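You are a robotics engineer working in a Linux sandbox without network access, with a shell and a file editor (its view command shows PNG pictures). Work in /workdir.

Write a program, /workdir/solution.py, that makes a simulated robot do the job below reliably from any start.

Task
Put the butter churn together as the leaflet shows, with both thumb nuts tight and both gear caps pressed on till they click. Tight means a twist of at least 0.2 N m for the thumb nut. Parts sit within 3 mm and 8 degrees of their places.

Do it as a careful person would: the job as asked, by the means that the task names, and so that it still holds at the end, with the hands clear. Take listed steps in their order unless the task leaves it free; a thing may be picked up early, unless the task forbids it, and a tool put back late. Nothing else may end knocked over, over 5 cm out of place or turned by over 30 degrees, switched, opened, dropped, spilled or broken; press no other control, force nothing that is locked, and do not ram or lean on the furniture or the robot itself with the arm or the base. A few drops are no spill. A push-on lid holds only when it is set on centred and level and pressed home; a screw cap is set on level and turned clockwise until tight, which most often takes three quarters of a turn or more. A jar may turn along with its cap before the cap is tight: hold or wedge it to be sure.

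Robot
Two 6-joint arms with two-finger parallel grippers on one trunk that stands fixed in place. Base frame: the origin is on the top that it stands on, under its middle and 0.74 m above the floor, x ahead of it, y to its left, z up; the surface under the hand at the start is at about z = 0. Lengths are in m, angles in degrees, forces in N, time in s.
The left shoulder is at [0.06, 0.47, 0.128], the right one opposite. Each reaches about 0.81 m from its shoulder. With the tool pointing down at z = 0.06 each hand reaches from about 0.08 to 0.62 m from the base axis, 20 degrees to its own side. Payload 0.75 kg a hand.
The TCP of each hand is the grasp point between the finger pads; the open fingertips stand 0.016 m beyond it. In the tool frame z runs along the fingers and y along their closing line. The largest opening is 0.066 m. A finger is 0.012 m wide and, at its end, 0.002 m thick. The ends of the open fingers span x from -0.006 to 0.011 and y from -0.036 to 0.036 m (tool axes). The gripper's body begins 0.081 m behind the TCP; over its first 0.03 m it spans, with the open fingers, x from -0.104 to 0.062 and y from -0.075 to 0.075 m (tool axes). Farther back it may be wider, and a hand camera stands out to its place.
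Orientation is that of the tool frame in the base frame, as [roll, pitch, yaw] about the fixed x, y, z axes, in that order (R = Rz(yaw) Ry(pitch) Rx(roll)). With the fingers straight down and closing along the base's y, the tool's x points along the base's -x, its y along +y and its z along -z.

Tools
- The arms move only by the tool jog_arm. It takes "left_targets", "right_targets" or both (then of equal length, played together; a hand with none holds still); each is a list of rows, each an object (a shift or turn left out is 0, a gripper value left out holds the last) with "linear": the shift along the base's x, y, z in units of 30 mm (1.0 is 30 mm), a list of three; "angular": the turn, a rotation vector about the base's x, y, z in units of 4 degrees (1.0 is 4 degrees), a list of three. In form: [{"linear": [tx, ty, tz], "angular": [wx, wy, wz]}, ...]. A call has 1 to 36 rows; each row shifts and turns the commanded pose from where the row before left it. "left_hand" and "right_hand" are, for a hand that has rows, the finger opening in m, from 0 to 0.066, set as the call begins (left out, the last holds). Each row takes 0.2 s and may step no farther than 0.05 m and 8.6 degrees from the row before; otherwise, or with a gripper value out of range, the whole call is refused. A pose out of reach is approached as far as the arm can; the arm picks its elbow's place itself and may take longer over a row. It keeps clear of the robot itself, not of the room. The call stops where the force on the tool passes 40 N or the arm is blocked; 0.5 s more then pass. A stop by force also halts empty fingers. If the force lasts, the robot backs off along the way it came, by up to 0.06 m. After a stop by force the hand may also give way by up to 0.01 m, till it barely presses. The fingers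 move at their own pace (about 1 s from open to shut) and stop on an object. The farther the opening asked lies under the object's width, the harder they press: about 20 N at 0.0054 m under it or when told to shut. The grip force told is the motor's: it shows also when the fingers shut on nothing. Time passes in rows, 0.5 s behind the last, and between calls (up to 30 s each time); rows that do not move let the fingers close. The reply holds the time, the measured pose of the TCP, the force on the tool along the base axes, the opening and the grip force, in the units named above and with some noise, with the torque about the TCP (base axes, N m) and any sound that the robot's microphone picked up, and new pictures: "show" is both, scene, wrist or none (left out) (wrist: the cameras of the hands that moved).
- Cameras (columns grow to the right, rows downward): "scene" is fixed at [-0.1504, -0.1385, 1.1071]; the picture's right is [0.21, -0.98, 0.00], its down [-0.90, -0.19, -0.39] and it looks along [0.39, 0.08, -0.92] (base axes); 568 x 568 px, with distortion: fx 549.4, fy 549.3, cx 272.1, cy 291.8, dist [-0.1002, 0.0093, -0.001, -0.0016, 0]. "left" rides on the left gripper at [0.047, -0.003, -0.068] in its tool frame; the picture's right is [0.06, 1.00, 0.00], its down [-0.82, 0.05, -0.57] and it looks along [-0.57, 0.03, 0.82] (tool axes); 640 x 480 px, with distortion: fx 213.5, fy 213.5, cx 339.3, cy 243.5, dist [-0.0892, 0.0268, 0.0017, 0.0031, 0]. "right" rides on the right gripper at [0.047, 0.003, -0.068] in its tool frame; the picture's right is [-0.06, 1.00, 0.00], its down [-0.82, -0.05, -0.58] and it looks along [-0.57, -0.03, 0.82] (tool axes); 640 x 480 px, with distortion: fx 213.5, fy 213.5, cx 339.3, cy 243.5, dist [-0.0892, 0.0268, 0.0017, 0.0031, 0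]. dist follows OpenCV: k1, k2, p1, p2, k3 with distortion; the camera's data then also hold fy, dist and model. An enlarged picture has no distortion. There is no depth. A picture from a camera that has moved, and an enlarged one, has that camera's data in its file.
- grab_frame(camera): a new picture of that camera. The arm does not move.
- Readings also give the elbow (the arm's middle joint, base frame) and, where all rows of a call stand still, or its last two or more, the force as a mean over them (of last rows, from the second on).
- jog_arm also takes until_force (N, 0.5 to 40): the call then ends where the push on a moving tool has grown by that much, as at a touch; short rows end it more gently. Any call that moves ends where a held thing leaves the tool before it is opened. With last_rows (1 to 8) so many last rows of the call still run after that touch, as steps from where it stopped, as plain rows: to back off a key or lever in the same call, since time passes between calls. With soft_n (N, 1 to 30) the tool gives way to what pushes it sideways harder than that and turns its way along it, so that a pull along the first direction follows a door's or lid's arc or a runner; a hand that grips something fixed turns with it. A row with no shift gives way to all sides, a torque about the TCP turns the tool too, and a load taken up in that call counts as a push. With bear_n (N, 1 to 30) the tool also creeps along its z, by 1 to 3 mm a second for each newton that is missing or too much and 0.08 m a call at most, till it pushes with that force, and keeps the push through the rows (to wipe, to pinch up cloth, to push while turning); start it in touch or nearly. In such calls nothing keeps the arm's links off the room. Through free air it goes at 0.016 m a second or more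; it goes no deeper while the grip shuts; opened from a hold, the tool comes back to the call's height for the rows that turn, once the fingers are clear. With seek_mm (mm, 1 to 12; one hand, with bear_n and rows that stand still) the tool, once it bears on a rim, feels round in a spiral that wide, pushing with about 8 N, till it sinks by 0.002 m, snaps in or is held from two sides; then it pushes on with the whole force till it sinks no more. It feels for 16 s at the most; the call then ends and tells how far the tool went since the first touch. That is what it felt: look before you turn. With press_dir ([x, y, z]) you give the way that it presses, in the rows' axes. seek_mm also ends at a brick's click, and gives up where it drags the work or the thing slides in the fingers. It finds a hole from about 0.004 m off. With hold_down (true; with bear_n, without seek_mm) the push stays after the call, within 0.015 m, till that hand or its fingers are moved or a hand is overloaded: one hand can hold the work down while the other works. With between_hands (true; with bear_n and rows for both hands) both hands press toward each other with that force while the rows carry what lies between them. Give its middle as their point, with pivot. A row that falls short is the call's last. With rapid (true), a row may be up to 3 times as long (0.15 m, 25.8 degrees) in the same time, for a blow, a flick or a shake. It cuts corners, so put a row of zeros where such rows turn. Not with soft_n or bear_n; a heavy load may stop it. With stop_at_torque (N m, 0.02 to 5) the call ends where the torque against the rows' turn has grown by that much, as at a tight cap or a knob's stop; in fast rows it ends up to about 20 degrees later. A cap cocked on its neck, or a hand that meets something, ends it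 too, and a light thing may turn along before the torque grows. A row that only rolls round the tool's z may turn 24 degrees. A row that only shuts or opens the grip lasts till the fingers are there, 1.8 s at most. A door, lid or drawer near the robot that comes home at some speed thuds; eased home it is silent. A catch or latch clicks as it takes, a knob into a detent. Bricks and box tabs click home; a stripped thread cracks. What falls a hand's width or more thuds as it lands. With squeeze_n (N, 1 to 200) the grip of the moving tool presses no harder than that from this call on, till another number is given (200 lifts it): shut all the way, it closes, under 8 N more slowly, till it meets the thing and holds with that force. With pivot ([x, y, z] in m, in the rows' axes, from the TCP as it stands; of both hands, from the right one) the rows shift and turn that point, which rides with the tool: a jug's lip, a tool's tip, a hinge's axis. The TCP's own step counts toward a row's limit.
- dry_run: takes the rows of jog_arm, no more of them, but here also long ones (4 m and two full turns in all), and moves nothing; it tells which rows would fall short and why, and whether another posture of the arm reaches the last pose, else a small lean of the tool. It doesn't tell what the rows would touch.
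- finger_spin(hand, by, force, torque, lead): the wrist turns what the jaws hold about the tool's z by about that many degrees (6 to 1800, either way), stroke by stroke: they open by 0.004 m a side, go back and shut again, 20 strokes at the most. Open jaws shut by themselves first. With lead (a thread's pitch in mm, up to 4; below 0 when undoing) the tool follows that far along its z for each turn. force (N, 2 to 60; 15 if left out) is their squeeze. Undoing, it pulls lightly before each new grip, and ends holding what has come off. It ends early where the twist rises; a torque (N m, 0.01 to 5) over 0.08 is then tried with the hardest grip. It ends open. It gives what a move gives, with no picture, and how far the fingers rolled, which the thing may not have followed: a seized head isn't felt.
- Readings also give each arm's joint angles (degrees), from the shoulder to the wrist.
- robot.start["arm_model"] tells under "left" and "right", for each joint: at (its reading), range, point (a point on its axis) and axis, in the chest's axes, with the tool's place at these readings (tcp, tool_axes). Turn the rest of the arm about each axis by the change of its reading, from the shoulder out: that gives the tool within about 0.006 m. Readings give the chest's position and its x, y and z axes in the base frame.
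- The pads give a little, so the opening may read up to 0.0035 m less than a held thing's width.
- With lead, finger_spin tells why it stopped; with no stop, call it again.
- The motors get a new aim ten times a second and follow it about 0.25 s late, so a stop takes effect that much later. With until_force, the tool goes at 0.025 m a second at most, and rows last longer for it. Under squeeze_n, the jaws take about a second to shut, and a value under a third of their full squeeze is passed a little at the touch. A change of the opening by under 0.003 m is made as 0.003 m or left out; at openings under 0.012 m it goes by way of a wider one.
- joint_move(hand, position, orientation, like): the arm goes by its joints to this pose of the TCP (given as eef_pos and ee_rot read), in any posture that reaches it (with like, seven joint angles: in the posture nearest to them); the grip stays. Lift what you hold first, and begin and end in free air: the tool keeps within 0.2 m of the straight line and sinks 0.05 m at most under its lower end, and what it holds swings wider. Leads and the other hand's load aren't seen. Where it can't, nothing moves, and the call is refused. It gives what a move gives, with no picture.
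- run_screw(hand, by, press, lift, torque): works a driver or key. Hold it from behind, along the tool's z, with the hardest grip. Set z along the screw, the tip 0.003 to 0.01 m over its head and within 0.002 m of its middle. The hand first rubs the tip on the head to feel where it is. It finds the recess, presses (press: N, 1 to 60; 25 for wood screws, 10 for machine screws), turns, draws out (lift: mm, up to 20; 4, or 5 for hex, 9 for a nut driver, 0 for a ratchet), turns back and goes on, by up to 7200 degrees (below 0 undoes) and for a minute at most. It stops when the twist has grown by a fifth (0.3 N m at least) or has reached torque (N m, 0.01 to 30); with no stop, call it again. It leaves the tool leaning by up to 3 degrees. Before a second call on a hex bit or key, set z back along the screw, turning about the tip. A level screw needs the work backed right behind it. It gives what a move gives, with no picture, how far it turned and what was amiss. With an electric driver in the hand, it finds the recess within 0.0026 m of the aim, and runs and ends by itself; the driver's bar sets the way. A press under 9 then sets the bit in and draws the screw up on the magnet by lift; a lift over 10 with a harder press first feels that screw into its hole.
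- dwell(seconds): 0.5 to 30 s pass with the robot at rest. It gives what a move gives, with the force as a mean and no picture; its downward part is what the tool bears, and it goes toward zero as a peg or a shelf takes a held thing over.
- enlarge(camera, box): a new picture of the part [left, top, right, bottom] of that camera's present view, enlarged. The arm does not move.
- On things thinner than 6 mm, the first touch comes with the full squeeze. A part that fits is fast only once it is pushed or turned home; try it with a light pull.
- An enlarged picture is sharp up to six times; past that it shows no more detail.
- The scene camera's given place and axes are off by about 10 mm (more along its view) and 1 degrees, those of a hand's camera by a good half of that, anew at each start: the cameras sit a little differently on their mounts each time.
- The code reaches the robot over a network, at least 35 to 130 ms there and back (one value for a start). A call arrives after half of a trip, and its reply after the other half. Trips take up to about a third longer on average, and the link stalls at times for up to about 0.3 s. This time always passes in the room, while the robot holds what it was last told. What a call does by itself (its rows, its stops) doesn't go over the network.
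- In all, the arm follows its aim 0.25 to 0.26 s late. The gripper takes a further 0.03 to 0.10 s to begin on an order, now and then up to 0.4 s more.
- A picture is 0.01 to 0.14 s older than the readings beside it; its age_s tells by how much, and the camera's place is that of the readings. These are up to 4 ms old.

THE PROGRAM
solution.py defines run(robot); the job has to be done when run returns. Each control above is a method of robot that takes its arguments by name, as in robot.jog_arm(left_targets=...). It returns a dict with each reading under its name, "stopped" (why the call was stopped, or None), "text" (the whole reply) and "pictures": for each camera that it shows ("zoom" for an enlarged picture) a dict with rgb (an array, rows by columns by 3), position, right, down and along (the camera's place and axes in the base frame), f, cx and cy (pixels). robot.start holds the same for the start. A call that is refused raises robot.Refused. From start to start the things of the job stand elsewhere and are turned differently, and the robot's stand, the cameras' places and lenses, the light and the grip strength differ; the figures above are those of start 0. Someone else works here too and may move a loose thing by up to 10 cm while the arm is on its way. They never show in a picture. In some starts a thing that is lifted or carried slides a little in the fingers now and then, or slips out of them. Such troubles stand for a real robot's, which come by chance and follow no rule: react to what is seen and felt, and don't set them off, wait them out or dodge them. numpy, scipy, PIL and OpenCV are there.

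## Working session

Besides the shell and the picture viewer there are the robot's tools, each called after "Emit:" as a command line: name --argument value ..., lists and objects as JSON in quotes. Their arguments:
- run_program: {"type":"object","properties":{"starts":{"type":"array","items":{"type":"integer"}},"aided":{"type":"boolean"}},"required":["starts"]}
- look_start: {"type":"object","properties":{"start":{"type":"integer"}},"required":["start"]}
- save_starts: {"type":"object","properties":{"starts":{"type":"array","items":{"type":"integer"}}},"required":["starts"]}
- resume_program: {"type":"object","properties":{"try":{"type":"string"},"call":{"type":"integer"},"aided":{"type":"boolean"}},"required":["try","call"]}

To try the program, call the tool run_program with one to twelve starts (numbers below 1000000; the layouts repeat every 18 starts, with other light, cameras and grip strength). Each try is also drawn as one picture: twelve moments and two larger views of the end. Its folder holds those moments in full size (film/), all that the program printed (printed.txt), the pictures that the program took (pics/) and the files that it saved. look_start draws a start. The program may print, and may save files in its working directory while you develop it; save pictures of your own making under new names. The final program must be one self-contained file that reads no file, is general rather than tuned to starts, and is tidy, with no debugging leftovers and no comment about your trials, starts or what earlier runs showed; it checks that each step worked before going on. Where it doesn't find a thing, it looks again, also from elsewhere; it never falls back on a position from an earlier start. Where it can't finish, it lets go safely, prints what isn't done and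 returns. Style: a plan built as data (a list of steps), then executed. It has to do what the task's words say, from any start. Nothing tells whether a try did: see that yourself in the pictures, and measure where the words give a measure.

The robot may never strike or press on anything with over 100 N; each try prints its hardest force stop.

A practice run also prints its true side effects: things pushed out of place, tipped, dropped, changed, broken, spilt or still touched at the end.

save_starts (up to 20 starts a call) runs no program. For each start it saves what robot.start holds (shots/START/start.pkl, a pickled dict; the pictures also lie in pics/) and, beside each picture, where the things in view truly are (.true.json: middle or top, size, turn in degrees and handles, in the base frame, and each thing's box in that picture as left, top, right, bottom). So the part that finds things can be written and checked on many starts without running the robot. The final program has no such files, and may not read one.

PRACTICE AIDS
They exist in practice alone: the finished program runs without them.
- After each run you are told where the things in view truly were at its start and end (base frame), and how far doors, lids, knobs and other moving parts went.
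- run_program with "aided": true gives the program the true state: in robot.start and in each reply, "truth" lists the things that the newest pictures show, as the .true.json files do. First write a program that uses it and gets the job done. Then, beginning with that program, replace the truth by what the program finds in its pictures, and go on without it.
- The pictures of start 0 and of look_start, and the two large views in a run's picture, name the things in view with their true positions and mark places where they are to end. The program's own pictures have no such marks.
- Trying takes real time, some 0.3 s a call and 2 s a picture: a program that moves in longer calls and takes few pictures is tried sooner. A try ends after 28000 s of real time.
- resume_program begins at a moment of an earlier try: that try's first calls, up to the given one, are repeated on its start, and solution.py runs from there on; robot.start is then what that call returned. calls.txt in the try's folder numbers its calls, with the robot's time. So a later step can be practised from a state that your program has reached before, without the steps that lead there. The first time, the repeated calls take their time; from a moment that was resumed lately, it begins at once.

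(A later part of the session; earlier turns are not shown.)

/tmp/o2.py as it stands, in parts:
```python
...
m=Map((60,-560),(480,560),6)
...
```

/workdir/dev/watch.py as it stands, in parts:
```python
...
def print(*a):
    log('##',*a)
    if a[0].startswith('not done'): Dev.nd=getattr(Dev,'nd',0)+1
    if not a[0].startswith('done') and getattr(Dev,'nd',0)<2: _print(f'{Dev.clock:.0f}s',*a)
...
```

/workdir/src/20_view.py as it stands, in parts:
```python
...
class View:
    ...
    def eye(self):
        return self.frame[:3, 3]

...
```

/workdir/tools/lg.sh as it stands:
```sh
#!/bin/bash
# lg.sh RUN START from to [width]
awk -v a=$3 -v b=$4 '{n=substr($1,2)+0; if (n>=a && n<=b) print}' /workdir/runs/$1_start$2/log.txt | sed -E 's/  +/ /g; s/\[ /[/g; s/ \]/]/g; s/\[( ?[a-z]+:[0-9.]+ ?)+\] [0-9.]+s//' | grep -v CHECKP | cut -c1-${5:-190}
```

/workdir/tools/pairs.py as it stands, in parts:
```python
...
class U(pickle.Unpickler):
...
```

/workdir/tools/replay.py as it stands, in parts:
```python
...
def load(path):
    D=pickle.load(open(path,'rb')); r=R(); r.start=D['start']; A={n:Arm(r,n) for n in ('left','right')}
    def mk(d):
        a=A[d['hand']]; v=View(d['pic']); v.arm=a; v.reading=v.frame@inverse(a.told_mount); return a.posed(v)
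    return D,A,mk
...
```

View /workdir/runs/034_start51/film.png

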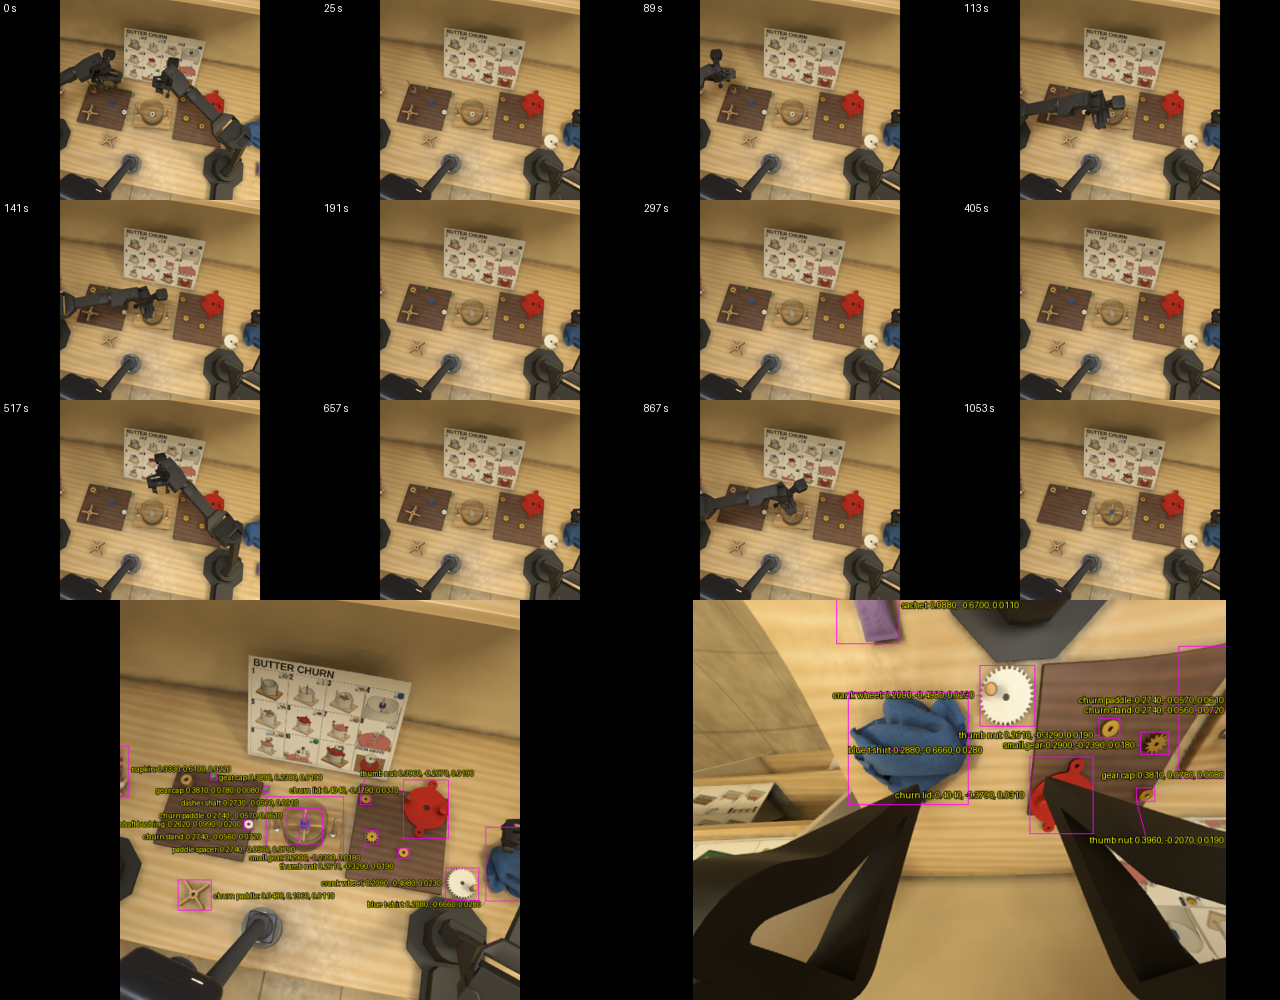

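```bash
cd /workdir; tools/lg.sh 034 51 80 640 215 | grep -v "fit churn\|fit fitted\|fingers \(left\|right\)\|calib" | cut -c1-215
```

```text
[84 132s] approach 24.0 in 8: off [-0.2 -0.3 23.3] F [0.4 2.6 -1.7] rot [0.4 0.1 0.] open 7.1
[87 134s] sink 16.0 True in 3: off [-0.2 -1.6 14.1] F [3. -4.8 -0.2] rot [0.1 -0.2 0.] open 7.1 behind 0.0
[94 139s] sink -1.5 False in 7: off [-1.3 -1.2 1.] F [1.1 -1.5 3.6] rot [-1.3 -0.3 0.] open 7.1 behind 9.5
[102 147s] INSPECT shaft height 0.2 miss [-0.3 0.2 0.2] TRUE [273. -56. 91.] foot 26 yaw -174 tilt 0 TRUE [274. -56. 72.] foot 0 yaw -85 tilt 0
[102 147s] ## done: stand the shaft in the jar's bearing
[102 147s] STEP 1 slide a paddle onto the shaft
[102 147s] WAY paddle [93. 144. 9.] left cost 16.7 jaws 40 pick az 175 slant 20 slack 44 | end az -39 slant 20 slack 18 at [272. -56. 78.] 0.3s
[107 158s] loose paddle s=0.51 n=319 d= [0.2 -0.2 -0.4 -0.5 0.9 0.4] mid [93.1 144.6 10.8] yaw 41 tilt 0 TRUE [97. 145. 11.] foot 0 yaw 40 tilt 0 
[107 158s] WAY paddle [93. 145. 11.] left cost 16.6 jaws 40 pick az 176 slant 20 slack 44 | end az -39 slant 20 slack 18 at [272. -56. 78.] 0.3s
[113 174s] approach 13.1 in 5: off [0.2 0.9 14.1] F [0. -0.6 0.7] rot [-0.2 -0.1 -0.2] open 40.6
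[117 176s] sink -0.2 True in 4: off [-0.1 1.5 -2.] F [0.8 0.6 1.8] rot [0.3 0.1 -0.1] open 40.6 behind 0.1
[120 179s] load paddle s=0.60 n=119 d= [2.4 -0.1 0.2 0.3 0.4 0.1] mid [94.7 145. 10.9] yaw 41 tilt 1 open 24.8 grip 20.2 TRUE [98. 145. 11.] foot 0 yaw 41 tilt 0 
[122 184s] >> jog_arm stopped in row 16 (left hand): the held thing left the tool; the commanded pose is now the measured one heard: thud | stopped in row 16 (left hand): the held thing left the tool; the commanded 
[122 184s] ## setback (slide a paddle onto the shaft): a part slipped out of the left hand
[154 223s] fit find_stand churn s=0.43 n=1985 d= [1. -1.7 -1.9 0.1 0.2 0.1] at [270.3 -57.4 -1.4] yaw -85 tilt 0.2
[154 223s] things stand [270. -58. 71.] | shaft [270. -57. 90.] | lid [403. -381. 31.] | wheel [207. -500. 23.] | r cap [384. 238. 21.] | r cap [378. 78. 7.] | pacer [308. 185. 21.] | b nut [394. -208. 19.] | gear [
[154 223s] STEP 1 slide a paddle onto the shaft
[156 223s] WAY paddle [44. 196. 9.] left cost 16.9 jaws 40 pick az 3 slant 21 slack 42 | end az -39 slant 20 slack 18 at [270. -58. 77.] 0.3s
[163 265s] loose paddle s=0.65 n=140 d= [-6.3 -16.8 39.1 28.3 15. 24.9] mid [56.9 180.1 49.2] yaw 73 tilt 31 TRUE [48. 196. 11.] foot 0 yaw 47 tilt 180 
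[163 265s] WAY paddle [57. 180. 49.] left cost 15.7 jaws 40 pick az 26 slant 16 slack 43 | end az -39 slant 20 slack 18 at [270. -58. 77.] 0.3s
[170 283s] approach 34.7 in 6: off [0.1 -0.6 35.8] F [-0.2 0.2 1.4] rot [-0.2 -0.1 0.1] open 40.0
[176 288s] sink -0.2 True in 6: off [-0.6 0. -0.2] F [1. -0.9 1.] rot [-0. 0. -0.1] open 40.0 behind 0.0
[178 291s] ## setback (slide a paddle onto the shaft): the paddle is not in the fingers
[210 329s] fit find_stand churn s=0.43 n=2002 d= [0.4 0.2 -0.1 -0.1 0.1 -0.5] at [270.6 -57.7 -1.6] yaw -85 tilt 0.2
[210 329s] things stand [270. -58. 71.] | shaft [270. -58. 89.] | lid [403. -382. 33.] | wheel [209. -501. 24.] | r cap [386. 238. 21.] | r cap [378. 80. 9.] | pacer [309. 185. 20.] | b nut [394. -208. 20.] | gear [
[210 329s] STEP 1 slide a paddle onto the shaft
[212 329s] WAY paddle [44. 196. 9.] left cost 16.8 jaws 40 pick az 2 slant 21 slack 43 | end az -39 slant 20 slack 18 at [270. -58. 76.] 0.3s
[219 371s] loose paddle s=0.66 n=136 d= [-6.4 -16.2 40. 27.8 16.1 25.2] mid [56.7 179.9 49.5] yaw 74 tilt 31 TRUE [48. 196. 11.] foot 0 yaw 47 tilt 180 
[219 371s] WAY paddle [57. 180. 50.] left cost 17.3 jaws 40 pick az -57 slant 27 slack 26 | end az -39 slant 20 slack 18 at [270. -58. 76.] 0.3s
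[225 388s] approach 35.1 in 5: off [-0.9 0.3 35.8] F [-0.4 -0.1 1.6] rot [-0.3 0.2 -0.4] open 40.6
[232 393s] sink -0.2 True in 7: off [0.4 -0.2 -1.5] F [0.1 0. 0.9] rot [-0.2 0.1 0.2] open 40.6 behind 0.4
[234 396s] ## setback (slide a paddle onto the shaft): the paddle is not in the fingers
[266 433s] fit find_stand churn s=0.43 n=1995 d= [0. -0.5 0.2 0. 0.1 0.3] at [270. -57.8 -1.4] yaw -85 tilt 0.3
[266 433s] things stand [270. -58. 71.] | shaft [270. -58. 90.] | lid [402. -381. 33.] | wheel [207. -500. 22.] | r cap [385. 237. 21.] | r cap [378. 79. 9.] | pacer [308. 185. 20.] | b nut [259. -331. 19.] | gear [
[266 433s] STEP 1 slide a paddle onto the shaft
[268 433s] WAY paddle [43. 195. 9.] left cost 16.8 jaws 40 pick az 2 slant 20 slack 42 | end az -39 slant 20 slack 18 at [270. -59. 77.] 0.3s
[275 475s] loose paddle s=0.44 n=310 d= [1.4 0.2 -0.4 -0.7 -0.3 0.] mid [43.7 196.2 10.6] yaw 47 tilt 1 TRUE [48. 196. 11.] foot 0 yaw 47 tilt 180 
[275 475s] ## setback (slide a paddle onto the shaft): the paddle is not where it was seen
[305 521s] fit find_stand churn s=0.44 n=1995 d= [-0.8 0.5 0.2 0.1 0. -0.] at [270.5 -57. -1.2] yaw -85 tilt 0.4
[305 521s] things stand [270. -57. 71.] | shaft [270. -57. 90.] | lid [403. -381. 32.] | wheel [209. -501. 22.] | r cap [385. 238. 20.] | r cap [378. 79. 8.] | pacer [308. 185. 20.] | b nut [394. -208. 19.] | gear [
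[305 521s] STEP 1 slide a paddle onto the shaft
[305 521s] WAY paddle [218. 285. 22.] left cost 17.0 jaws 40 pick az -135 slant 19 slack 27 | end az -39 slant 20 slack 18 at [270. -58. 77.] 0.3s
[314 564s] loose paddle s=0.68 n=295 d= [0.2 -0.4 -0. -0.9 0.7 0.2] mid [218. 284.8 23.2] yaw -0 tilt 1 TRUE [222. 285. 23.] foot 12 yaw -90 tilt 0 
[314 564s] WAY paddle [218. 285. 23.] left cost 17.0 jaws 40 pick az 45 slant 20 slack 32 | end az -39 slant 20 slack 18 at [270. -58. 77.] 0.3s
[320 578s] approach 13.3 in 5: off [-0.1 -0.6 13.4] F [1.1 1.2 0.9] rot [0.2 -0.1 0.] open 40.6
[323 580s] sink -0.2 True in 3: off [-1.1 -0.3 -0.7] F [1.4 0.4 1.] rot [-0. 0.1 -0.4] open 40.6 behind 0.8
[326 583s] load paddle s=0.74 n=115 d= [-2.7 -1. 0.1 1. -0.1 -0.1] mid [215.7 283.6 23.2] yaw 0 tilt 1 open 24.2 grip 20.2 TRUE [220. 283. 23.] foot 12 yaw -90 tilt 0 
[328 586s] >> jog_arm stopped in row 7 (left hand): the held thing left the tool; the commanded pose is now the measured one stopped in row 7 (left hand): the held thing left the tool; the commanded pose is now the 
[328 586s] ## setback (slide a paddle onto the shaft): a part slipped out of the left hand
[360 624s] fit find_stand churn s=0.44 n=2012 d= [0.8 0.2 -0.3 -0.1 0.1 -0.3] at [270.7 -57.7 -1.4] yaw -85 tilt 0.4
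[360 624s] things stand [270. -58. 71.] | shaft [270. -58. 90.] | lid [403. -382. 33.] | wheel [206. -500. 23.] | r cap [385. 238. 22.] | r cap [379. 78. 6.] | pacer [309. 185. 19.] | b nut [394. -209. 20.] | gear [
[360 624s] STEP 1 slide a paddle onto the shaft
[360 624s] WAY paddle [74. 177. 10.] left cost 16.9 jaws 40 pick az -46 slant 19 slack 20 | end az -39 slant 20 slack 18 at [270. -59. 77.] 0.4s
[367 666s] loose paddle s=0.29 n=53 d= [-8.7 -2.8 59.5 21.2 32.9 36.9] mid [73.4 173.7 68.6] yaw 37 tilt 40 TRUE [48. 196. 11.] foot 0 yaw 47 tilt 180 
[367 666s] ## setback (slide a paddle onto the shaft): the paddle is not where it was seen
[397 710s] fit find_stand churn s=0.42 n=1984 d= [-0.2 -0.3 0.4 -0.1 0. 0.4] at [270.3 -57.5 -1.1] yaw -85 tilt 0.4
[397 710s] things stand [270. -58. 71.] | shaft [270. -58. 90.] | lid [403. -381. 32.] | wheel [207. -500. 23.] | r cap [384. 238. 21.] | r cap [378. 78. 9.] | pacer [308. 185. 20.] | b nut [394. -208. 19.] | gear [
[397 710s] STEP 1 slide a paddle onto the shaft
[399 710s] WAY paddle [216. 266. 23.] left cost 17.7 jaws 40 pick az -54 slant 17 slack 41 | end az 141 slant 20 slack 19 at [270. -59. 77.] 0.3s
[405 751s] loose paddle s=0.75 n=293 d= [3.3 0.1 -2.7 -1.1 -5.3 0.2] mid [216.1 268.5 23.3] yaw 82 tilt 0 TRUE [221. 267. 23.] foot 12 yaw -98 tilt 0 
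[405 751s] WAY paddle [216. 268. 23.] left cost 17.1 jaws 40 pick az -143 slant 20 slack 30 | end az -39 slant 20 slack 18 at [270. -59. 77.] 0.3s
[412 763s] approach 13.1 in 6: off [-0.7 -0.2 12.7] F [0.1 0. 1.9] rot [-0.1 -0. -0.] open 40.0
[415 765s] sink -0.2 True in 3: off [-0.4 -0.1 -0.3] F [0.3 -1.1 2.1] rot [-0.1 0.1 -0.2] open 40.0 behind 0.5
[418 767s] load paddle s=0.64 n=115 d= [0.7 1. 0.3 -0.5 0.7 0.] mid [218.1 268.6 22.9] yaw -8 tilt 0 open 23.9 grip 20.3 TRUE [222. 268. 23.] foot 12 yaw -98 tilt 0 
[421 774s] load paddle s=0.65 n=113 d= [-0.2 -0.3 -0.3 -1. 0.7 0.3] mid [275.5 -59.6 192.3] yaw 96 tilt 3 open 23.9 grip 20.0 TRUE [279. -61. 192.] foot 178 yaw 6 tilt 3 
[427 780s] load paddle s=0.64 n=111 d= [-1.6 -1.6 -0.1 -4. 3.9 -0.1] mid [272.5 -55.9 195.8] yaw 97 tilt 5 open 23.2 grip 20.1 TRUE [276. -57. 195.] foot 179 yaw 7 tilt 5 
[441 792s] approach 110.0 in 14: off [1.7 -1.3 119.] F [-1.3 5.9 -2.4] rot [-0.5 -0.2 0.] open 23.2
[445 795s] sink 102.0 True in 4: off [1.1 -0.6 99.3] F [3.2 -6.2 1.7] rot [0.9 0.3 -0.] open 23.2 behind 0.0
[475 818s] sink 14.0 True in 30: off [-0.5 -0.4 13.2] F [-1.2 -0.4 0.9] rot [0.2 0.1 -0.1] open 23.2 behind 5.9
[476 818s] square? shaft 1.6 load 1.8
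[476 818s] SQUARE load yaw 1.8 F [0.7 -0.6 -0.1]
[478 823s] >> jog_arm None left hand out of reach, approached as far as the arm can: row 12 (row 12: the arm is stretched; short by 0.006 m and 0.0 degrees)
[483 826s] INSPECT paddle height -0.2 miss [1.1 -0.9 -0.2] TRUE [273. -57. 61.] foot 50 yaw 7 tilt 0 TRUE [274. -56. 72.] foot 0 yaw -85 tilt 0
[483 826s] ## done: slide a paddle onto the shaft
[483 826s] STEP 2 slide the spacer onto the shaft
[483 826s] WAY spacer [308. 185. 20.] left cost 13.2 jaws 40 pick az -62 slant 17 slack 19 | end az -53 slant 20 slack 21 at [270. -55. 73.] 1.6s
[488 840s] loose spacer s=0.70 n=255 d= [0.5 -0.1 0.7 -3.8 0.2 6.4] mid [308.5 185.6 20.1] yaw 5 tilt 0 TRUE [312. 184. 19.] foot 12 yaw 35 tilt 0 
[488 840s] WAY spacer [309. 186. 20.] left cost 13.8 jaws 40 pick az -120 slant 20 slack 38 | end az -53 slant 20 slack 21 at [270. -55. 73.] 1.6s
[494 849s] approach 15.1 in 5: off [0.8 0.8 14.9] F [-0.6 0.4 1.3] rot [-0.2 -0.2 0.4] open 40.0
[497 852s] sink -0.2 True in 3: off [1.1 0.7 -0.9] F [-0.1 -0.8 1.4] rot [-0.2 -0.3 0.3] open 40.0 behind 0.8
[500 854s] load spacer s=0.84 n=93 d= [-0.1 0.5 0.1 -0.3 0.1 0.] mid [308.4 185.3 19.8] yaw -0 tilt 0 open 22.9 grip 20.5 TRUE [312. 184. 19.] foot 12 yaw 35 tilt 0 
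[503 860s] load spacer s=0.70 n=93 d= [0.1 0.2 -0.1 0. -0. -0.] mid [272.2 -60.5 193.8] yaw 67 tilt 3 open 22.9 grip 20.1 TRUE [276. -61. 193.] foot 185 yaw 102 tilt 3 
[509 867s] load spacer s=0.68 n=93 d= [0.1 0. -0.1 0.1 -0.1 -0.] mid [273.6 -55.4 191.8] yaw 67 tilt 0 open 22.9 grip 19.6 TRUE [277. -56. 191.] foot 184 yaw 102 tilt 0 
[535 888s] approach 88.0 in 26: off [0.6 -0.2 84.4] F [-1.6 1.8 -0.7] rot [0.3 -0.1 -0.2] open 22.9
[538 890s] sink 80.0 True in 3: off [0.9 -1.1 79.3] F [1.6 -2.6 0.9] rot [0.1 -0.1 -0.1] open 22.9 behind 0.2
[560 907s] sink 12.0 True in 22: off [0.1 -0.2 12.3] F [0.2 0. 0.5] rot [-0.1 -0. 0.] open 22.9 behind 5.3
[568 915s] INSPECT spacer height 0.5 miss [1.3 0.2 0.5] TRUE [274. -56. 79.] foot 72 yaw 102 tilt 0 TRUE [274. -56. 72.] foot 0 yaw -85 tilt 0
[568 915s] ## done: slide the spacer onto the shaft
[568 915s] STEP 3 slide the other paddle onto the shaft
[574 915s] WAY paddle [79. -645. 7.] right cost 8.2 jaws 40 pick az -47 slant 4 slack 27 | end az 51 slant 0 slack 24 at [271. -56. 86.] 0.2s
[581 930s] loose paddle s=0.27 n=160 d= [-6.6 -30.9 45.4 -83.1 11.9 21.1] mid [69.4 -666. 47.1] yaw 21 tilt 82 TRUE [274. -57. 61.] foot 50 yaw 7 tilt 0 
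[581 930s] ## setback (slide the other paddle onto the shaft): the paddle is not where it was seen
[611 972s] fit find_stand churn s=0.45 n=1780 d= [0.5 -1.5 -1.1 -0.1 0.1 -0.1] at [270.2 -57.1 -1.8] yaw -85 tilt 0.1
[611 972s] things stand [270. -57. 70.] | shaft [270. -57. 90.] | pacer [271. -57. 78.] | addle [270. -58. 60.] | lid [403. -381. 32.] | wheel [208. -501. 23.] | r cap [385. 237. 21.] | r cap [378. 79. 8.] | b nut [
[611 972s] STEP 3 slide the other paddle onto the shaft
[611 972s] WAY paddle [254. 744. -3.] left cost 16.6 jaws 40 pick az 49 slant 16 slack 9 | end az -39 slant 20 slack 17 at [269. -57. 85.] 0.1s
[617 1014s] loose paddle s=0.51 n=171 d= [24.5 -39.1 35.8 -35.2 50.9 98.3] mid [282.5 717.3 43.6] yaw 113 tilt 56 TRUE [48. 196. 11.] foot 0 yaw 47 tilt 180 
[618 1014s] WAY paddle [283. 717. 44.] left cost 29.7 jaws 40 pick az 77 slant 19 slack 5 | end az -39 slant 50 slack 23 at [269. -57. 91.] 1.3s
[620 1027s] >> jog_arm stopped in row 1 (left hand): the force on the tool passed its limit at 49 N (the readings are from after the stop); the commanded pose is now the measured one stopped in row 1 (left hand): th
[620 1027s] ## setback (slide the other paddle onto the shaft): the left arm was stopped: stopped in row 1 (left hand): the force on the tool passed its limit at 49 N (the readings are from after the stop); the comm
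[620 1027s] STEP 3 slide the other paddle onto the shaft
[621 1027s] WAY paddle [283. 717. 44.] left cost 33.7 jaws 40 pick az 77 slant 19 slack 5 | end az -39 slant 50 slack 23 at [269. -57. 91.] 1.3s
[623 1031s] >> jog_arm stopped in row 6 (left hand): the force on the tool passed its limit at 45 N (the readings are from after the stop); the commanded pose is now the measured one stopped in row 6 (left hand): th
[623 1031s] ## setback (slide the other paddle onto the shaft): the left arm was stopped: stopped in row 6 (left hand): the force on the tool passed its limit at 45 N (the readings are from after the stop); the comm
[623 1031s] STEP 3 slide the other paddle onto the shaft
[624 1031s] WAY paddle [283. 717. 44.] left cost 33.7 jaws 40 pick az 77 slant 19 slack 5 | end az -39 slant 50 slack 23 at [269. -57. 91.] 1.4s
[626 1035s] >> jog_arm stopped in row 3 (left hand): the force on the tool passed its limit at 45 N (the readings are from after the stop); the commanded pose is now the measured one stopped in row 3 (left hand): th
[626 1035s] ## setback (slide the other paddle onto the shaft): the left arm was stopped: stopped in row 3 (left hand): the force on the tool passed its limit at 45 N (the readings are from after the stop); the comm
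[626 1035s] STEP 3 slide the other paddle onto the shaft
[627 1035s] WAY paddle [283. 717. 44.] left cost 33.7 jaws 40 pick az 77 slant 19 slack 5 | end az -39 slant 50 slack 23 at [269. -57. 91.] 1.3s
[629 1038s] >> jog_arm stopped in row 5 (left hand): the force on the tool passed its limit at 58 N (the readings are from after the stop); the commanded pose is now the measured one stopped in row 5 (left hand): th
[629 1038s] ## setback (slide the other paddle onto the shaft): the left arm was stopped: stopped in row 5 (left hand): the force on the tool passed its limit at 58 N (the readings are from after the stop); the comm
[629 1038s] STEP 3 slide the other paddle onto the shaft
[630 1038s] WAY paddle [283. 717. 44.] left cost 33.7 jaws 40 pick az 77 slant 19 slack 5 | end az -39 slant 50 slack 23 at [269. -57. 91.] 1.4s
[632 1042s] >> jog_arm stopped in row 3 (left hand): the force on the tool passed its limit at 44 N (the readings are from after the stop); the commanded pose is now the measured one stopped in row 3 (left hand): th
[632 1042s] ## setback (slide the other paddle onto the shaft): the left arm was stopped: stopped in row 3 (left hand): the force on the tool passed its limit at 44 N (the readings are from after the stop); the comm
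[632 1042s] STEP 3 slide the other paddle onto the shaft
[633 1042s] WAY paddle [283. 717. 44.] left cost 33.7 jaws 40 pick az 77 slant 19 slack 5 | end az -39 slant 50 slack 23 at [269. -57. 91.] 1.4s
[635 1046s] >> jog_arm stopped in row 5 (left hand): the force on the tool passed its limit at 44 N (the readings are from after the stop); the commanded pose is now the measured one stopped in row 5 (left hand): th
[635 1046s] ## setback (slide the other paddle onto the shaft): the left arm was stopped: stopped in row 5 (left hand): the force on the tool passed its limit at 44 N (the readings are from after the stop); the comm
[635 1046s] STEP 3 slide the other paddle onto the shaft
[636 1046s] WAY paddle [283. 717. 44.] left cost 33.7 jaws 40 pick az 77 slant 19 slack 5 | end az -39 slant 50 slack 23 at [269. -57. 91.] 1.4s
[638 1050s] >> jog_arm stopped in row 3 (left hand): the force on the tool passed its limit at 40 N (the readings are from after the stop); the commanded pose is now the measured one stopped in row 3 (left hand): th
[638 1050s] ## setback (slide the other paddle onto the shaft): the left arm was stopped: stopped in row 3 (left hand): the force on the tool passed its limit at 40 N (the readings are from after the stop); the comm
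[639 1053s] ## not done: slide the other paddle onto the shaft
[639 1053s] ## not done: set the lid onto the posts
[639 1053s] ## not done: set a thumb nut onto the left post
[639 1053s] ## not done: tighten the left thumb nut
[639 1053s] ## not done: set the other thumb nut onto the right post
[639 1053s] ## not done: tighten the right thumb nut
[639 1053s] ## not done: slide the bushing into the lid
[639 1053s] ## not done: set the small gear onto the shaft
[639 1053s] ## not done: set the crank wheel onto the lid's axle
[639 1053s] ## not done: set a gear cap onto the shaft
[639 1053s] ## not done: press the shaft's cap home
[639 1053s] ## not done: set the other gear cap onto the axle
[639 1053s] ## not done: press the axle's cap home
```

```bash
cd /workdir; ls runs/034_start51/dbg/*loose-paddle.jpg; python3 tools/mont.py /tmp/m.jpg 4 0.6 runs/034_start51/dbg/*_{107,163,275,617}_loose-paddle.jpg; cat src/20_view.py
```

```text
runs/034_start51/dbg/018_107_loose-paddle.jpg
runs/034_start51/dbg/019_107_loose-paddle.jpg
runs/034_start51/dbg/024_163_loose-paddle.jpg
runs/034_start51/dbg/025_163_loose-paddle.jpg
runs/034_start51/dbg/029_219_loose-paddle.jpg
runs/034_start51/dbg/030_219_loose-paddle.jpg
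runs/034_start51/dbg/034_275_loose-paddle.jpg
runs/034_start51/dbg/035_275_loose-paddle.jpg
runs/034_start51/dbg/039_314_loose-paddle.jpg
runs/034_start51/dbg/040_314_loose-paddle.jpg
runs/034_start51/dbg/045_367_loose-paddle.jpg
runs/034_start51/dbg/046_367_loose-paddle.jpg
runs/034_start51/dbg/050_405_loose-paddle.jpg
runs/034_start51/dbg/051_405_loose-paddle.jpg
runs/034_start51/dbg/078_581_loose-paddle.jpg
runs/034_start51/dbg/079_581_loose-paddle.jpg
runs/034_start51/dbg/083_617_loose-paddle.jpg
runs/034_start51/dbg/084_617_loose-paddle.jpg


# ---------------------------------------------------------------- pictures and fitting

@dataclass(eq=False)
class Image:
    rgb: np.ndarray

    @lru_cache(maxsize=8)
    def blurred(self, sigma):
        return cv2.GaussianBlur(self.rgb.astype(np.float32), (0, 0), sigma)

    @lru_cache(maxsize=3)
    def edge_layers(self, pitch):
        """For eight directions: how clearly the thinned image has an edge across it nearby."""
        image = self.blurred(0.8 * pitch)[::pitch, ::pitch]
        level = np.linalg.norm(image, axis=2) + 40
        du, dv = (cv2.Sobel(image, cv2.CV_32F, *order, scale=0.25) for order in ((1, 0), (0, 1)))
        uu, vv, uv = (np.sum(a * b, 2) / level ** 2 for a, b in ((du, du), (dv, dv), (du, dv)))
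        power = uu + vv
        clarity = power / (power + 0.06 ** 2)
        layers = (clarity * ((c * c * uu + 2 * c * s * uv + s * s * vv) / (power + 1e-9)) ** 4
                  for c, s in polar(1, np.arange(8) * 22.5).astype(np.float32))
        return [cv2.GaussianBlur(layer, (0, 0), 0.8) - 0.5 * cv2.blur(layer, (15, 15)) for layer in layers]


class View:
    """One picture with its lens; `frame` is the camera's pose."""

    def __init__(self, picture, frame=None):
        self.image = Image(picture["rgb"])
        self.height, self.width = picture["rgb"].shape[:2]
        self.focal = np.array([picture["f"], picture.get("fy", picture["f"])])
        self.centre = np.array([picture["cx"], picture["cy"]])
        self.distortion = np.array(picture.get("dist", np.zeros(5)), float)
        axes = np.c_[picture["right"], picture["down"], picture["along"]]
        self.frame = frame if frame is not None else pose(
            np.array(picture["position"]) * 1000, Rotation.from_matrix(axes).as_matrix())
        self.free = np.ones((self.height, self.width), np.uint8)
        self.screens = []

    def cover(self, hulls, frame):
        """Marks what those solids hide."""
        for hull in hulls:
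            corners = apply(frame, hull.corners)
            shares = np.linspace(0, 1, 12)[:, None, None, None]
            points = (corners[:, None] + shares * (corners - corners[:, None])).reshape(-1, 3)
            pixels = self.project(points[unit(points - self.eye) @ self.frame[:3, 2] > 0.35])
            outline = cv2.convexHull(np.clip(pixels, -3000, 3000).astype(np.int32))
            cv2.fillConvexPoly(self.free, outline, 0)
            cv2.polylines(self.free, [outline], True, 0, 5)

    @property
    def eye(self):
        return self.frame[:3, 3]

    def shifted(self, way):
        result = copy(self)
        result.frame = pose(way) @ self.frame
        return result

    def project(self, points):
        local = (np.asarray(points, float) - self.eye) @ self.frame[:3, :3]
        x, y = np.moveaxis(local[..., :2] / np.maximum(local[..., 2:], 1e-3), -1, 0)
        if self.distortion.any():
            k1, k2, p1, p2, k3 = self.distortion
            square = np.minimum(x * x + y * y, 8.0)
            gain = 1 + square * (k1 + square * (k2 + square * k3))
            x, y = (x * gain + 2 * p1 * x * y + p2 * (square + 2 * x * x),
                    y * gain + 2 * p2 * x * y + p1 * (square + 2 * y * y))
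        return np.stack([x, y], -1) * self.focal + self.centre

    def rays(self, pixels):
        flat = ((np.asarray(pixels, float) - self.centre) / self.focal).reshape(-1, 1, 2)
        if self.distortion.any():
            flat = cv2.undistortPointsIter(flat, np.eye(3), self.distortion, None, None, (3, 30, 1e-7))
        return unit(np.c_[flat[:, 0], np.ones(len(flat))]) @ self.frame[:3, :3].T

    def shows(self, points):
        pixels = self.project(points).round()
        inside = np.all((pixels > 3) & (pixels < np.array([self.width, self.height]) - 4), -1)
        inside &= unit(points - self.eye) @ self.frame[:3, 2] > 0.4
        columns, rows = (pixels * inside[:, None]).astype(int).T
        return inside & (self.free[rows, columns] > 0)

    def colours(self, pixels, sigma=1.0):
        grid = np.asarray(pixels, np.float32)
        found = cv2.remap(self.image.blurred(sigma), grid.reshape(len(grid), -1, 2), None, cv2.INTER_LINEAR,
                          borderMode=cv2.BORDER_REPLICATE)
        return found.reshape(grid.shape[:-1] + (3,))

    def scale(self, point):
        """Pixels for each mm at that point."""
        ray = unit(point - self.eye)
        return np.linalg.norm(self.project(point + unit(np.cross(ray, self.frame[:3, 1]))) - self.project(point))


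class Trace:
    """The model's edges in one view, and the picture's edges that lie beside them."""

    def __init__(self, view, shape, place, screens=(), limit=500):
        self.view = view
        points, tangents, outward, weight, contour = shape.outline(apply(inverse(place), view.eye))
        world = apply(place, points)
        keep = np.flatnonzero(view.shows(world))
        for screen, frame in (*view.screens, *screens):
            back = inverse(frame)
            keep = keep[~screen.hides(apply(back, world[keep]), apply(back, view.eye))]
        if len(keep) > limit:
            keep = keep[np.linspace(0, len(keep) - 1, limit).astype(int)]
        self.points, self.weight, self.contour = points[keep], weight[keep], contour[keep]
        self.pixels = view.project(world[keep])
        self.along = unit(view.project(apply(place, self.points + 0.1 * tangents[keep])) - self.pixels)
        self.normals = self.along[:, ::-1] * [1, -1]
        out = view.project(apply(place, self.points + 0.1 * outward[keep])) - self.pixels
        self.normals *= np.where(np.sum(out * self.normals, 1) < 0, -1, 1)[:, None]
        self.offsets = self.strength = None

    @property
    def directions(self):
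        """For each sample, which of an image's eight edge layers it belongs to."""
        return np.round(np.arctan2(self.normals[:, 1], self.normals[:, 0]) / np.pi * 8).astype(int) % 8

    def search(self, reach):
        """Finds the steps in colour across each edge, up to `reach` pixels to both sides."""
        pitch = max(1, int(reach / 7))
        stations = np.arange(-int(reach / pitch) - 2, int(reach / pitch) + 3) * pitch
        line = self.pixels[:, None] + stations[:, None] * self.normals[:, None]
        sigma = 0.8 * min(pitch, 3)
        profile = sum(self.view.colours(line + k * pitch * self.along[:, None], sigma) for k in (-1.5, 0, 1.5)) / 3
        slope = np.linalg.norm(profile[:, 2:] - profile[:, :-2], axis=2)
        before, here, after = slope[:, :-2], slope[:, 1:-1], slope[:, 2:]
        peak = (here > before) & (here >= after)
        self.offsets = stations[2:-2] + pitch * peak * (after - before) / (2 * (2 * here - before - after) + 1e-6)
        contrast = here / (np.linalg.norm(profile[:, 2:-2], axis=2) + 40)
        clarity = contrast ** 2 / (contrast ** 2 + 0.05 ** 2)
        self.strength = peak * clarity * (0.75 + 0.25 * np.minimum(contrast / 0.3, 1))
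        return self

    def pulls(self, place, width):
        """For each sample: how far the picture's edge lies off it, and how surely."""
        drift = np.sum((self.view.project(apply(place, self.points)) - self.pixels) * self.normals, 1)
        gaps = self.offsets - drift[:, None]
        votes = self.strength * np.exp(-0.5 * (gaps / width) ** 2)
        total = votes.sum(1)
        return np.sum(votes * gaps, 1) / (total + 1e-9), total / (total + 0.15), votes.max(1)

    def jacobian(self, place):
        base = self.view.project(apply(place, self.points))
        slopes = np.stack([np.sum((self.view.project(apply(place, self.points + 0.01 * axis)) - base)
                                  * self.normals, 1) * 100 for axis in (X, Y, Z)], 1)
        return np.c_[slopes, np.cross(self.points, slopes)]


@dataclass
class Fit:
    place: np.ndarray
    score: float
    count: float
    information: np.ndarray


def firmness(across, along, tilt, spin):
    """The information matrix of a guess that is good to so many mm and degrees (own axes)."""
    return np.diag(np.r_[across, across, along, np.radians([tilt, tilt, spin])] ** -2.0)


def fit(views, shape, place, prior, reaches=(14, 7, 4, 3), screens=(), anchor=None):
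    """Moves the shape till its edges lie on those of the pictures."""
    anchor = place if anchor is None else anchor
    score, count, information = 0.0, 0.0, np.zeros((6, 6))
    for reach in reaches:
        traces = [Trace(view, shape, place, screens) for view in views]
        traces = [trace.search(reach) for trace in traces if len(trace.points)]
        if not traces:
            return Fit(place, 0.0, 0.0, np.zeros((6, 6)))
        slopes = np.vstack([trace.jacobian(place) for trace in traces])
        weight = np.concatenate([trace.weight for trace in traces])
        for width in reach * np.array([0.5, 0.45, 0.4, 0.35, 0.3]):
            gaps, trust, best = np.hstack([trace.pulls(place, width) for trace in traces])
            weighted = slopes.T * weight * trust / (4 * width ** 2)
            information = weighted @ slopes
            step = np.linalg.solve(information + prior, weighted @ gaps + prior @ difference(place, anchor))
            place = moved(place, step)
        count = weight.sum()
        score = weight @ best / count
    return Fit(place, score, count, information)


def slide(view, shape, place, reach, screens=(), keep=1):
    """Tries the shape at all shifts across the line of sight, up to `reach` mm; gives the best
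    places, each with its score."""
    trace = Trace(view, shape, place, screens, limit=160)
    if len(trace.points) < 8:
        return []
    middle = apply(place, trace.points.mean(0))
    scale = view.scale(middle)
    pitch = int(np.clip(round(np.ptp(trace.pixels, axis=0).max() / 60), 1, 4))
    span = int(min(reach * scale, 250) / pitch) + 1
    layers = view.image.edge_layers(pitch)
    total = np.zeros((2 * span + 1, 2 * span + 1), np.float32)
    for (u, v), direction, weight in zip(np.round(trace.pixels / pitch).astype(int), trace.directions, trace.weight):
        top, left = max(span - v, 0), max(span - u, 0)
        patch = layers[direction][v - span + top:v + span + 1, u - span + left:u + span + 1]
        total[top:top + patch.shape[0], left:left + patch.shape[1]] += weight * patch
    total /= trace.weight.sum()
    rows, columns = np.nonzero(total == cv2.dilate(total, np.ones((7, 7))))
    found = []
    for i in np.argsort(-total[rows, columns])[:keep]:
        ray = view.rays(view.project(middle) + (np.array([columns[i], rows[i]]) - span) * pitch)[0]
        offset = view.eye + ray * np.linalg.norm(middle - view.eye) - middle
        found.append((float(total[rows[i], columns[i]]), pose(offset) @ place))
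    return found
```

View /tmp/m.jpg

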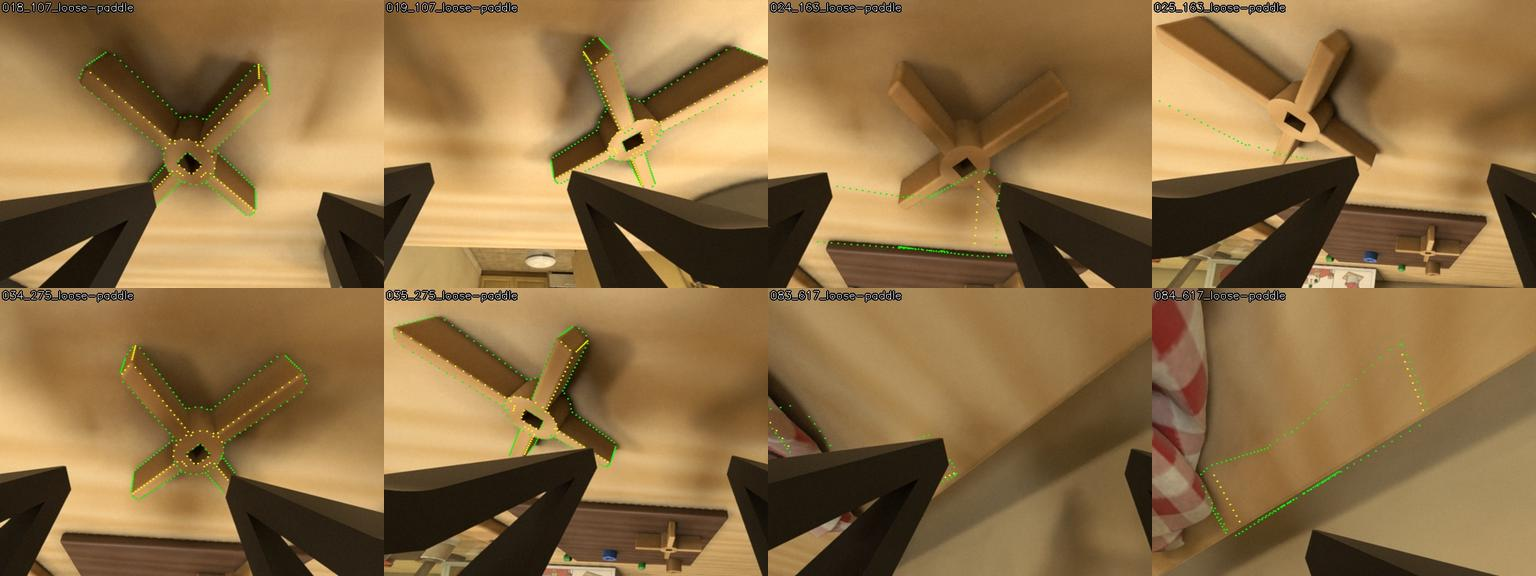

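```bash
cd /workdir; cat tools/pairs.py; cat tools/studytest.py; python3 - <<'E'
exec(open('/workdir/tools/pairs.py').read())
ims=[]
for r in ('034_start51','034_start50','034_start60'):
    scene,views,wanted=U(open(f'/workdir/runs/{r}/survey1.pkl','rb')).load()
    print(r,{k:v[:3,3].round() for k,v in scene.boards.items()},[v.eye.round() for v in views[:2]])
    ims.append(np.hstack([v.image.rgb[...,::-1] for v in views[:2]]))
cv2.imwrite('/tmp/m.jpg',cv2.resize(np.vstack(ims),None,fx=0.8,fy=0.8))
E
```

```text
exec(open('/workdir/tools/plans.py').read().split("if __name__")[0])
import re
def loadview(f):
    d=pickle.load(open(f,'rb')); p=d['pic']; rgb=cv2.imdecode(p['png'],1)
    v=View(dict(rgb=rgb,f=p['f'],fy=p['fy'],cx=p['cx'],cy=p['cy'],dist=p['dist'],right=X,down=Y,along=Z),d['frame']); v.tool=d['tool']
    v.screens=[(g,v.tool) for g in fingers(round(d['opening']))] if d['tool'] is not None else []
    v.places=d['places']; v.file=f; return v
def groups(pattern):
    out={}
    for f in sorted(glob.glob(pattern)):
        run=f.split('/')[-3]; n,call,tag=os.path.basename(f)[:-4].split('_',2); out.setdefault((run,int(call),tag),[]).append(f)
    return out
def kind_of(tag): return KINDS[tag.split('-',1)[1].replace('-',' ')]
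def logline(run,call,word):
    return next((l for l in open(f'/workdir/runs/{run}/log.txt') if l.startswith(f'[{call} ') and word in l),'')
def truth_from(line):
    m=re.search(r'TRUE \[([^\]]*)\] foot (\S+) yaw (\S+) tilt (\S+)',line)
    return m and (np.array(m[1].split(),float),float(m[2]),float(m[3]),float(m[4]))
class U(pickle.Unpickler):
    def persistent_load(s,k): return R() if k=='R' else KINDS[k[1:]] if k[0]=='K' else SEATS[int(k[1:])] if k[0]=='S' else globals()[k[1:]]
def loadsurvey(run,n): return U(open(f"/workdir/runs/{run}/survey{n}.pkl","rb")).load()
exec(open('/workdir/tools/pairs.py').read())
_l=log
log=lambda *a,**k:None
files=sorted(sum((glob.glob(f'/workdir/runs/{p}/survey1.pkl') for p in sys.argv[1].split(',')),[]))[int(sys.argv[2])::int(sys.argv[3])]
for f in files:
    run=f.split('/')[-2]; s=int(run.split('start')[1])%18
    try: scene,views,wanted=loadsurvey(run,1)
    except Exception as e: print(run,'unreadable'); continue
    t=time.process_time()
    scene.boards,sc=calibrate(scene.arms,views)
    try: study(scene,views,wanted)
    except Setback as e: print(run,e); continue
    T=json.load(open(f'/workdir/shots/{s}/pics/000_scene.true.json')); T=T if isinstance(T,list) else T['things']
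    out=[]
    for q in T:
        k=NAMES.get(q['name'])
        if k: out.append((min([np.linalg.norm(th.middle[:2]-1e3*np.array(q['centre'][:2])) for th in scene.things if th.kind is k],default=999),k.name))
    out.sort(reverse=True)
    print(run,'calib %.2f'%sc,'n',len(scene.things),len(out),'worst',' '.join('%s %.0f'%(n,d) for d,n in out[:3]),'%.0fs'%(time.process_time()-t))
034_start51 {'dasher board': array([278., 222.,   0.]), 'lid board': array([ 307., -317.,    0.])} [array([234., 528., 315.]), array([259., 475., 317.])]
034_start50 {'dasher board': array([325.,  27.,   0.]), 'lid board': array([ 361., -514.,    0.])} [array([228., 520., 324.]), array([254., 464., 329.])]
034_start60 {'dasher board': array([333., 287.,   0.]), 'lid board': array([ 328., -268.,    0.])} [array([231., 515., 317.]), array([252., 463., 319.])]
```

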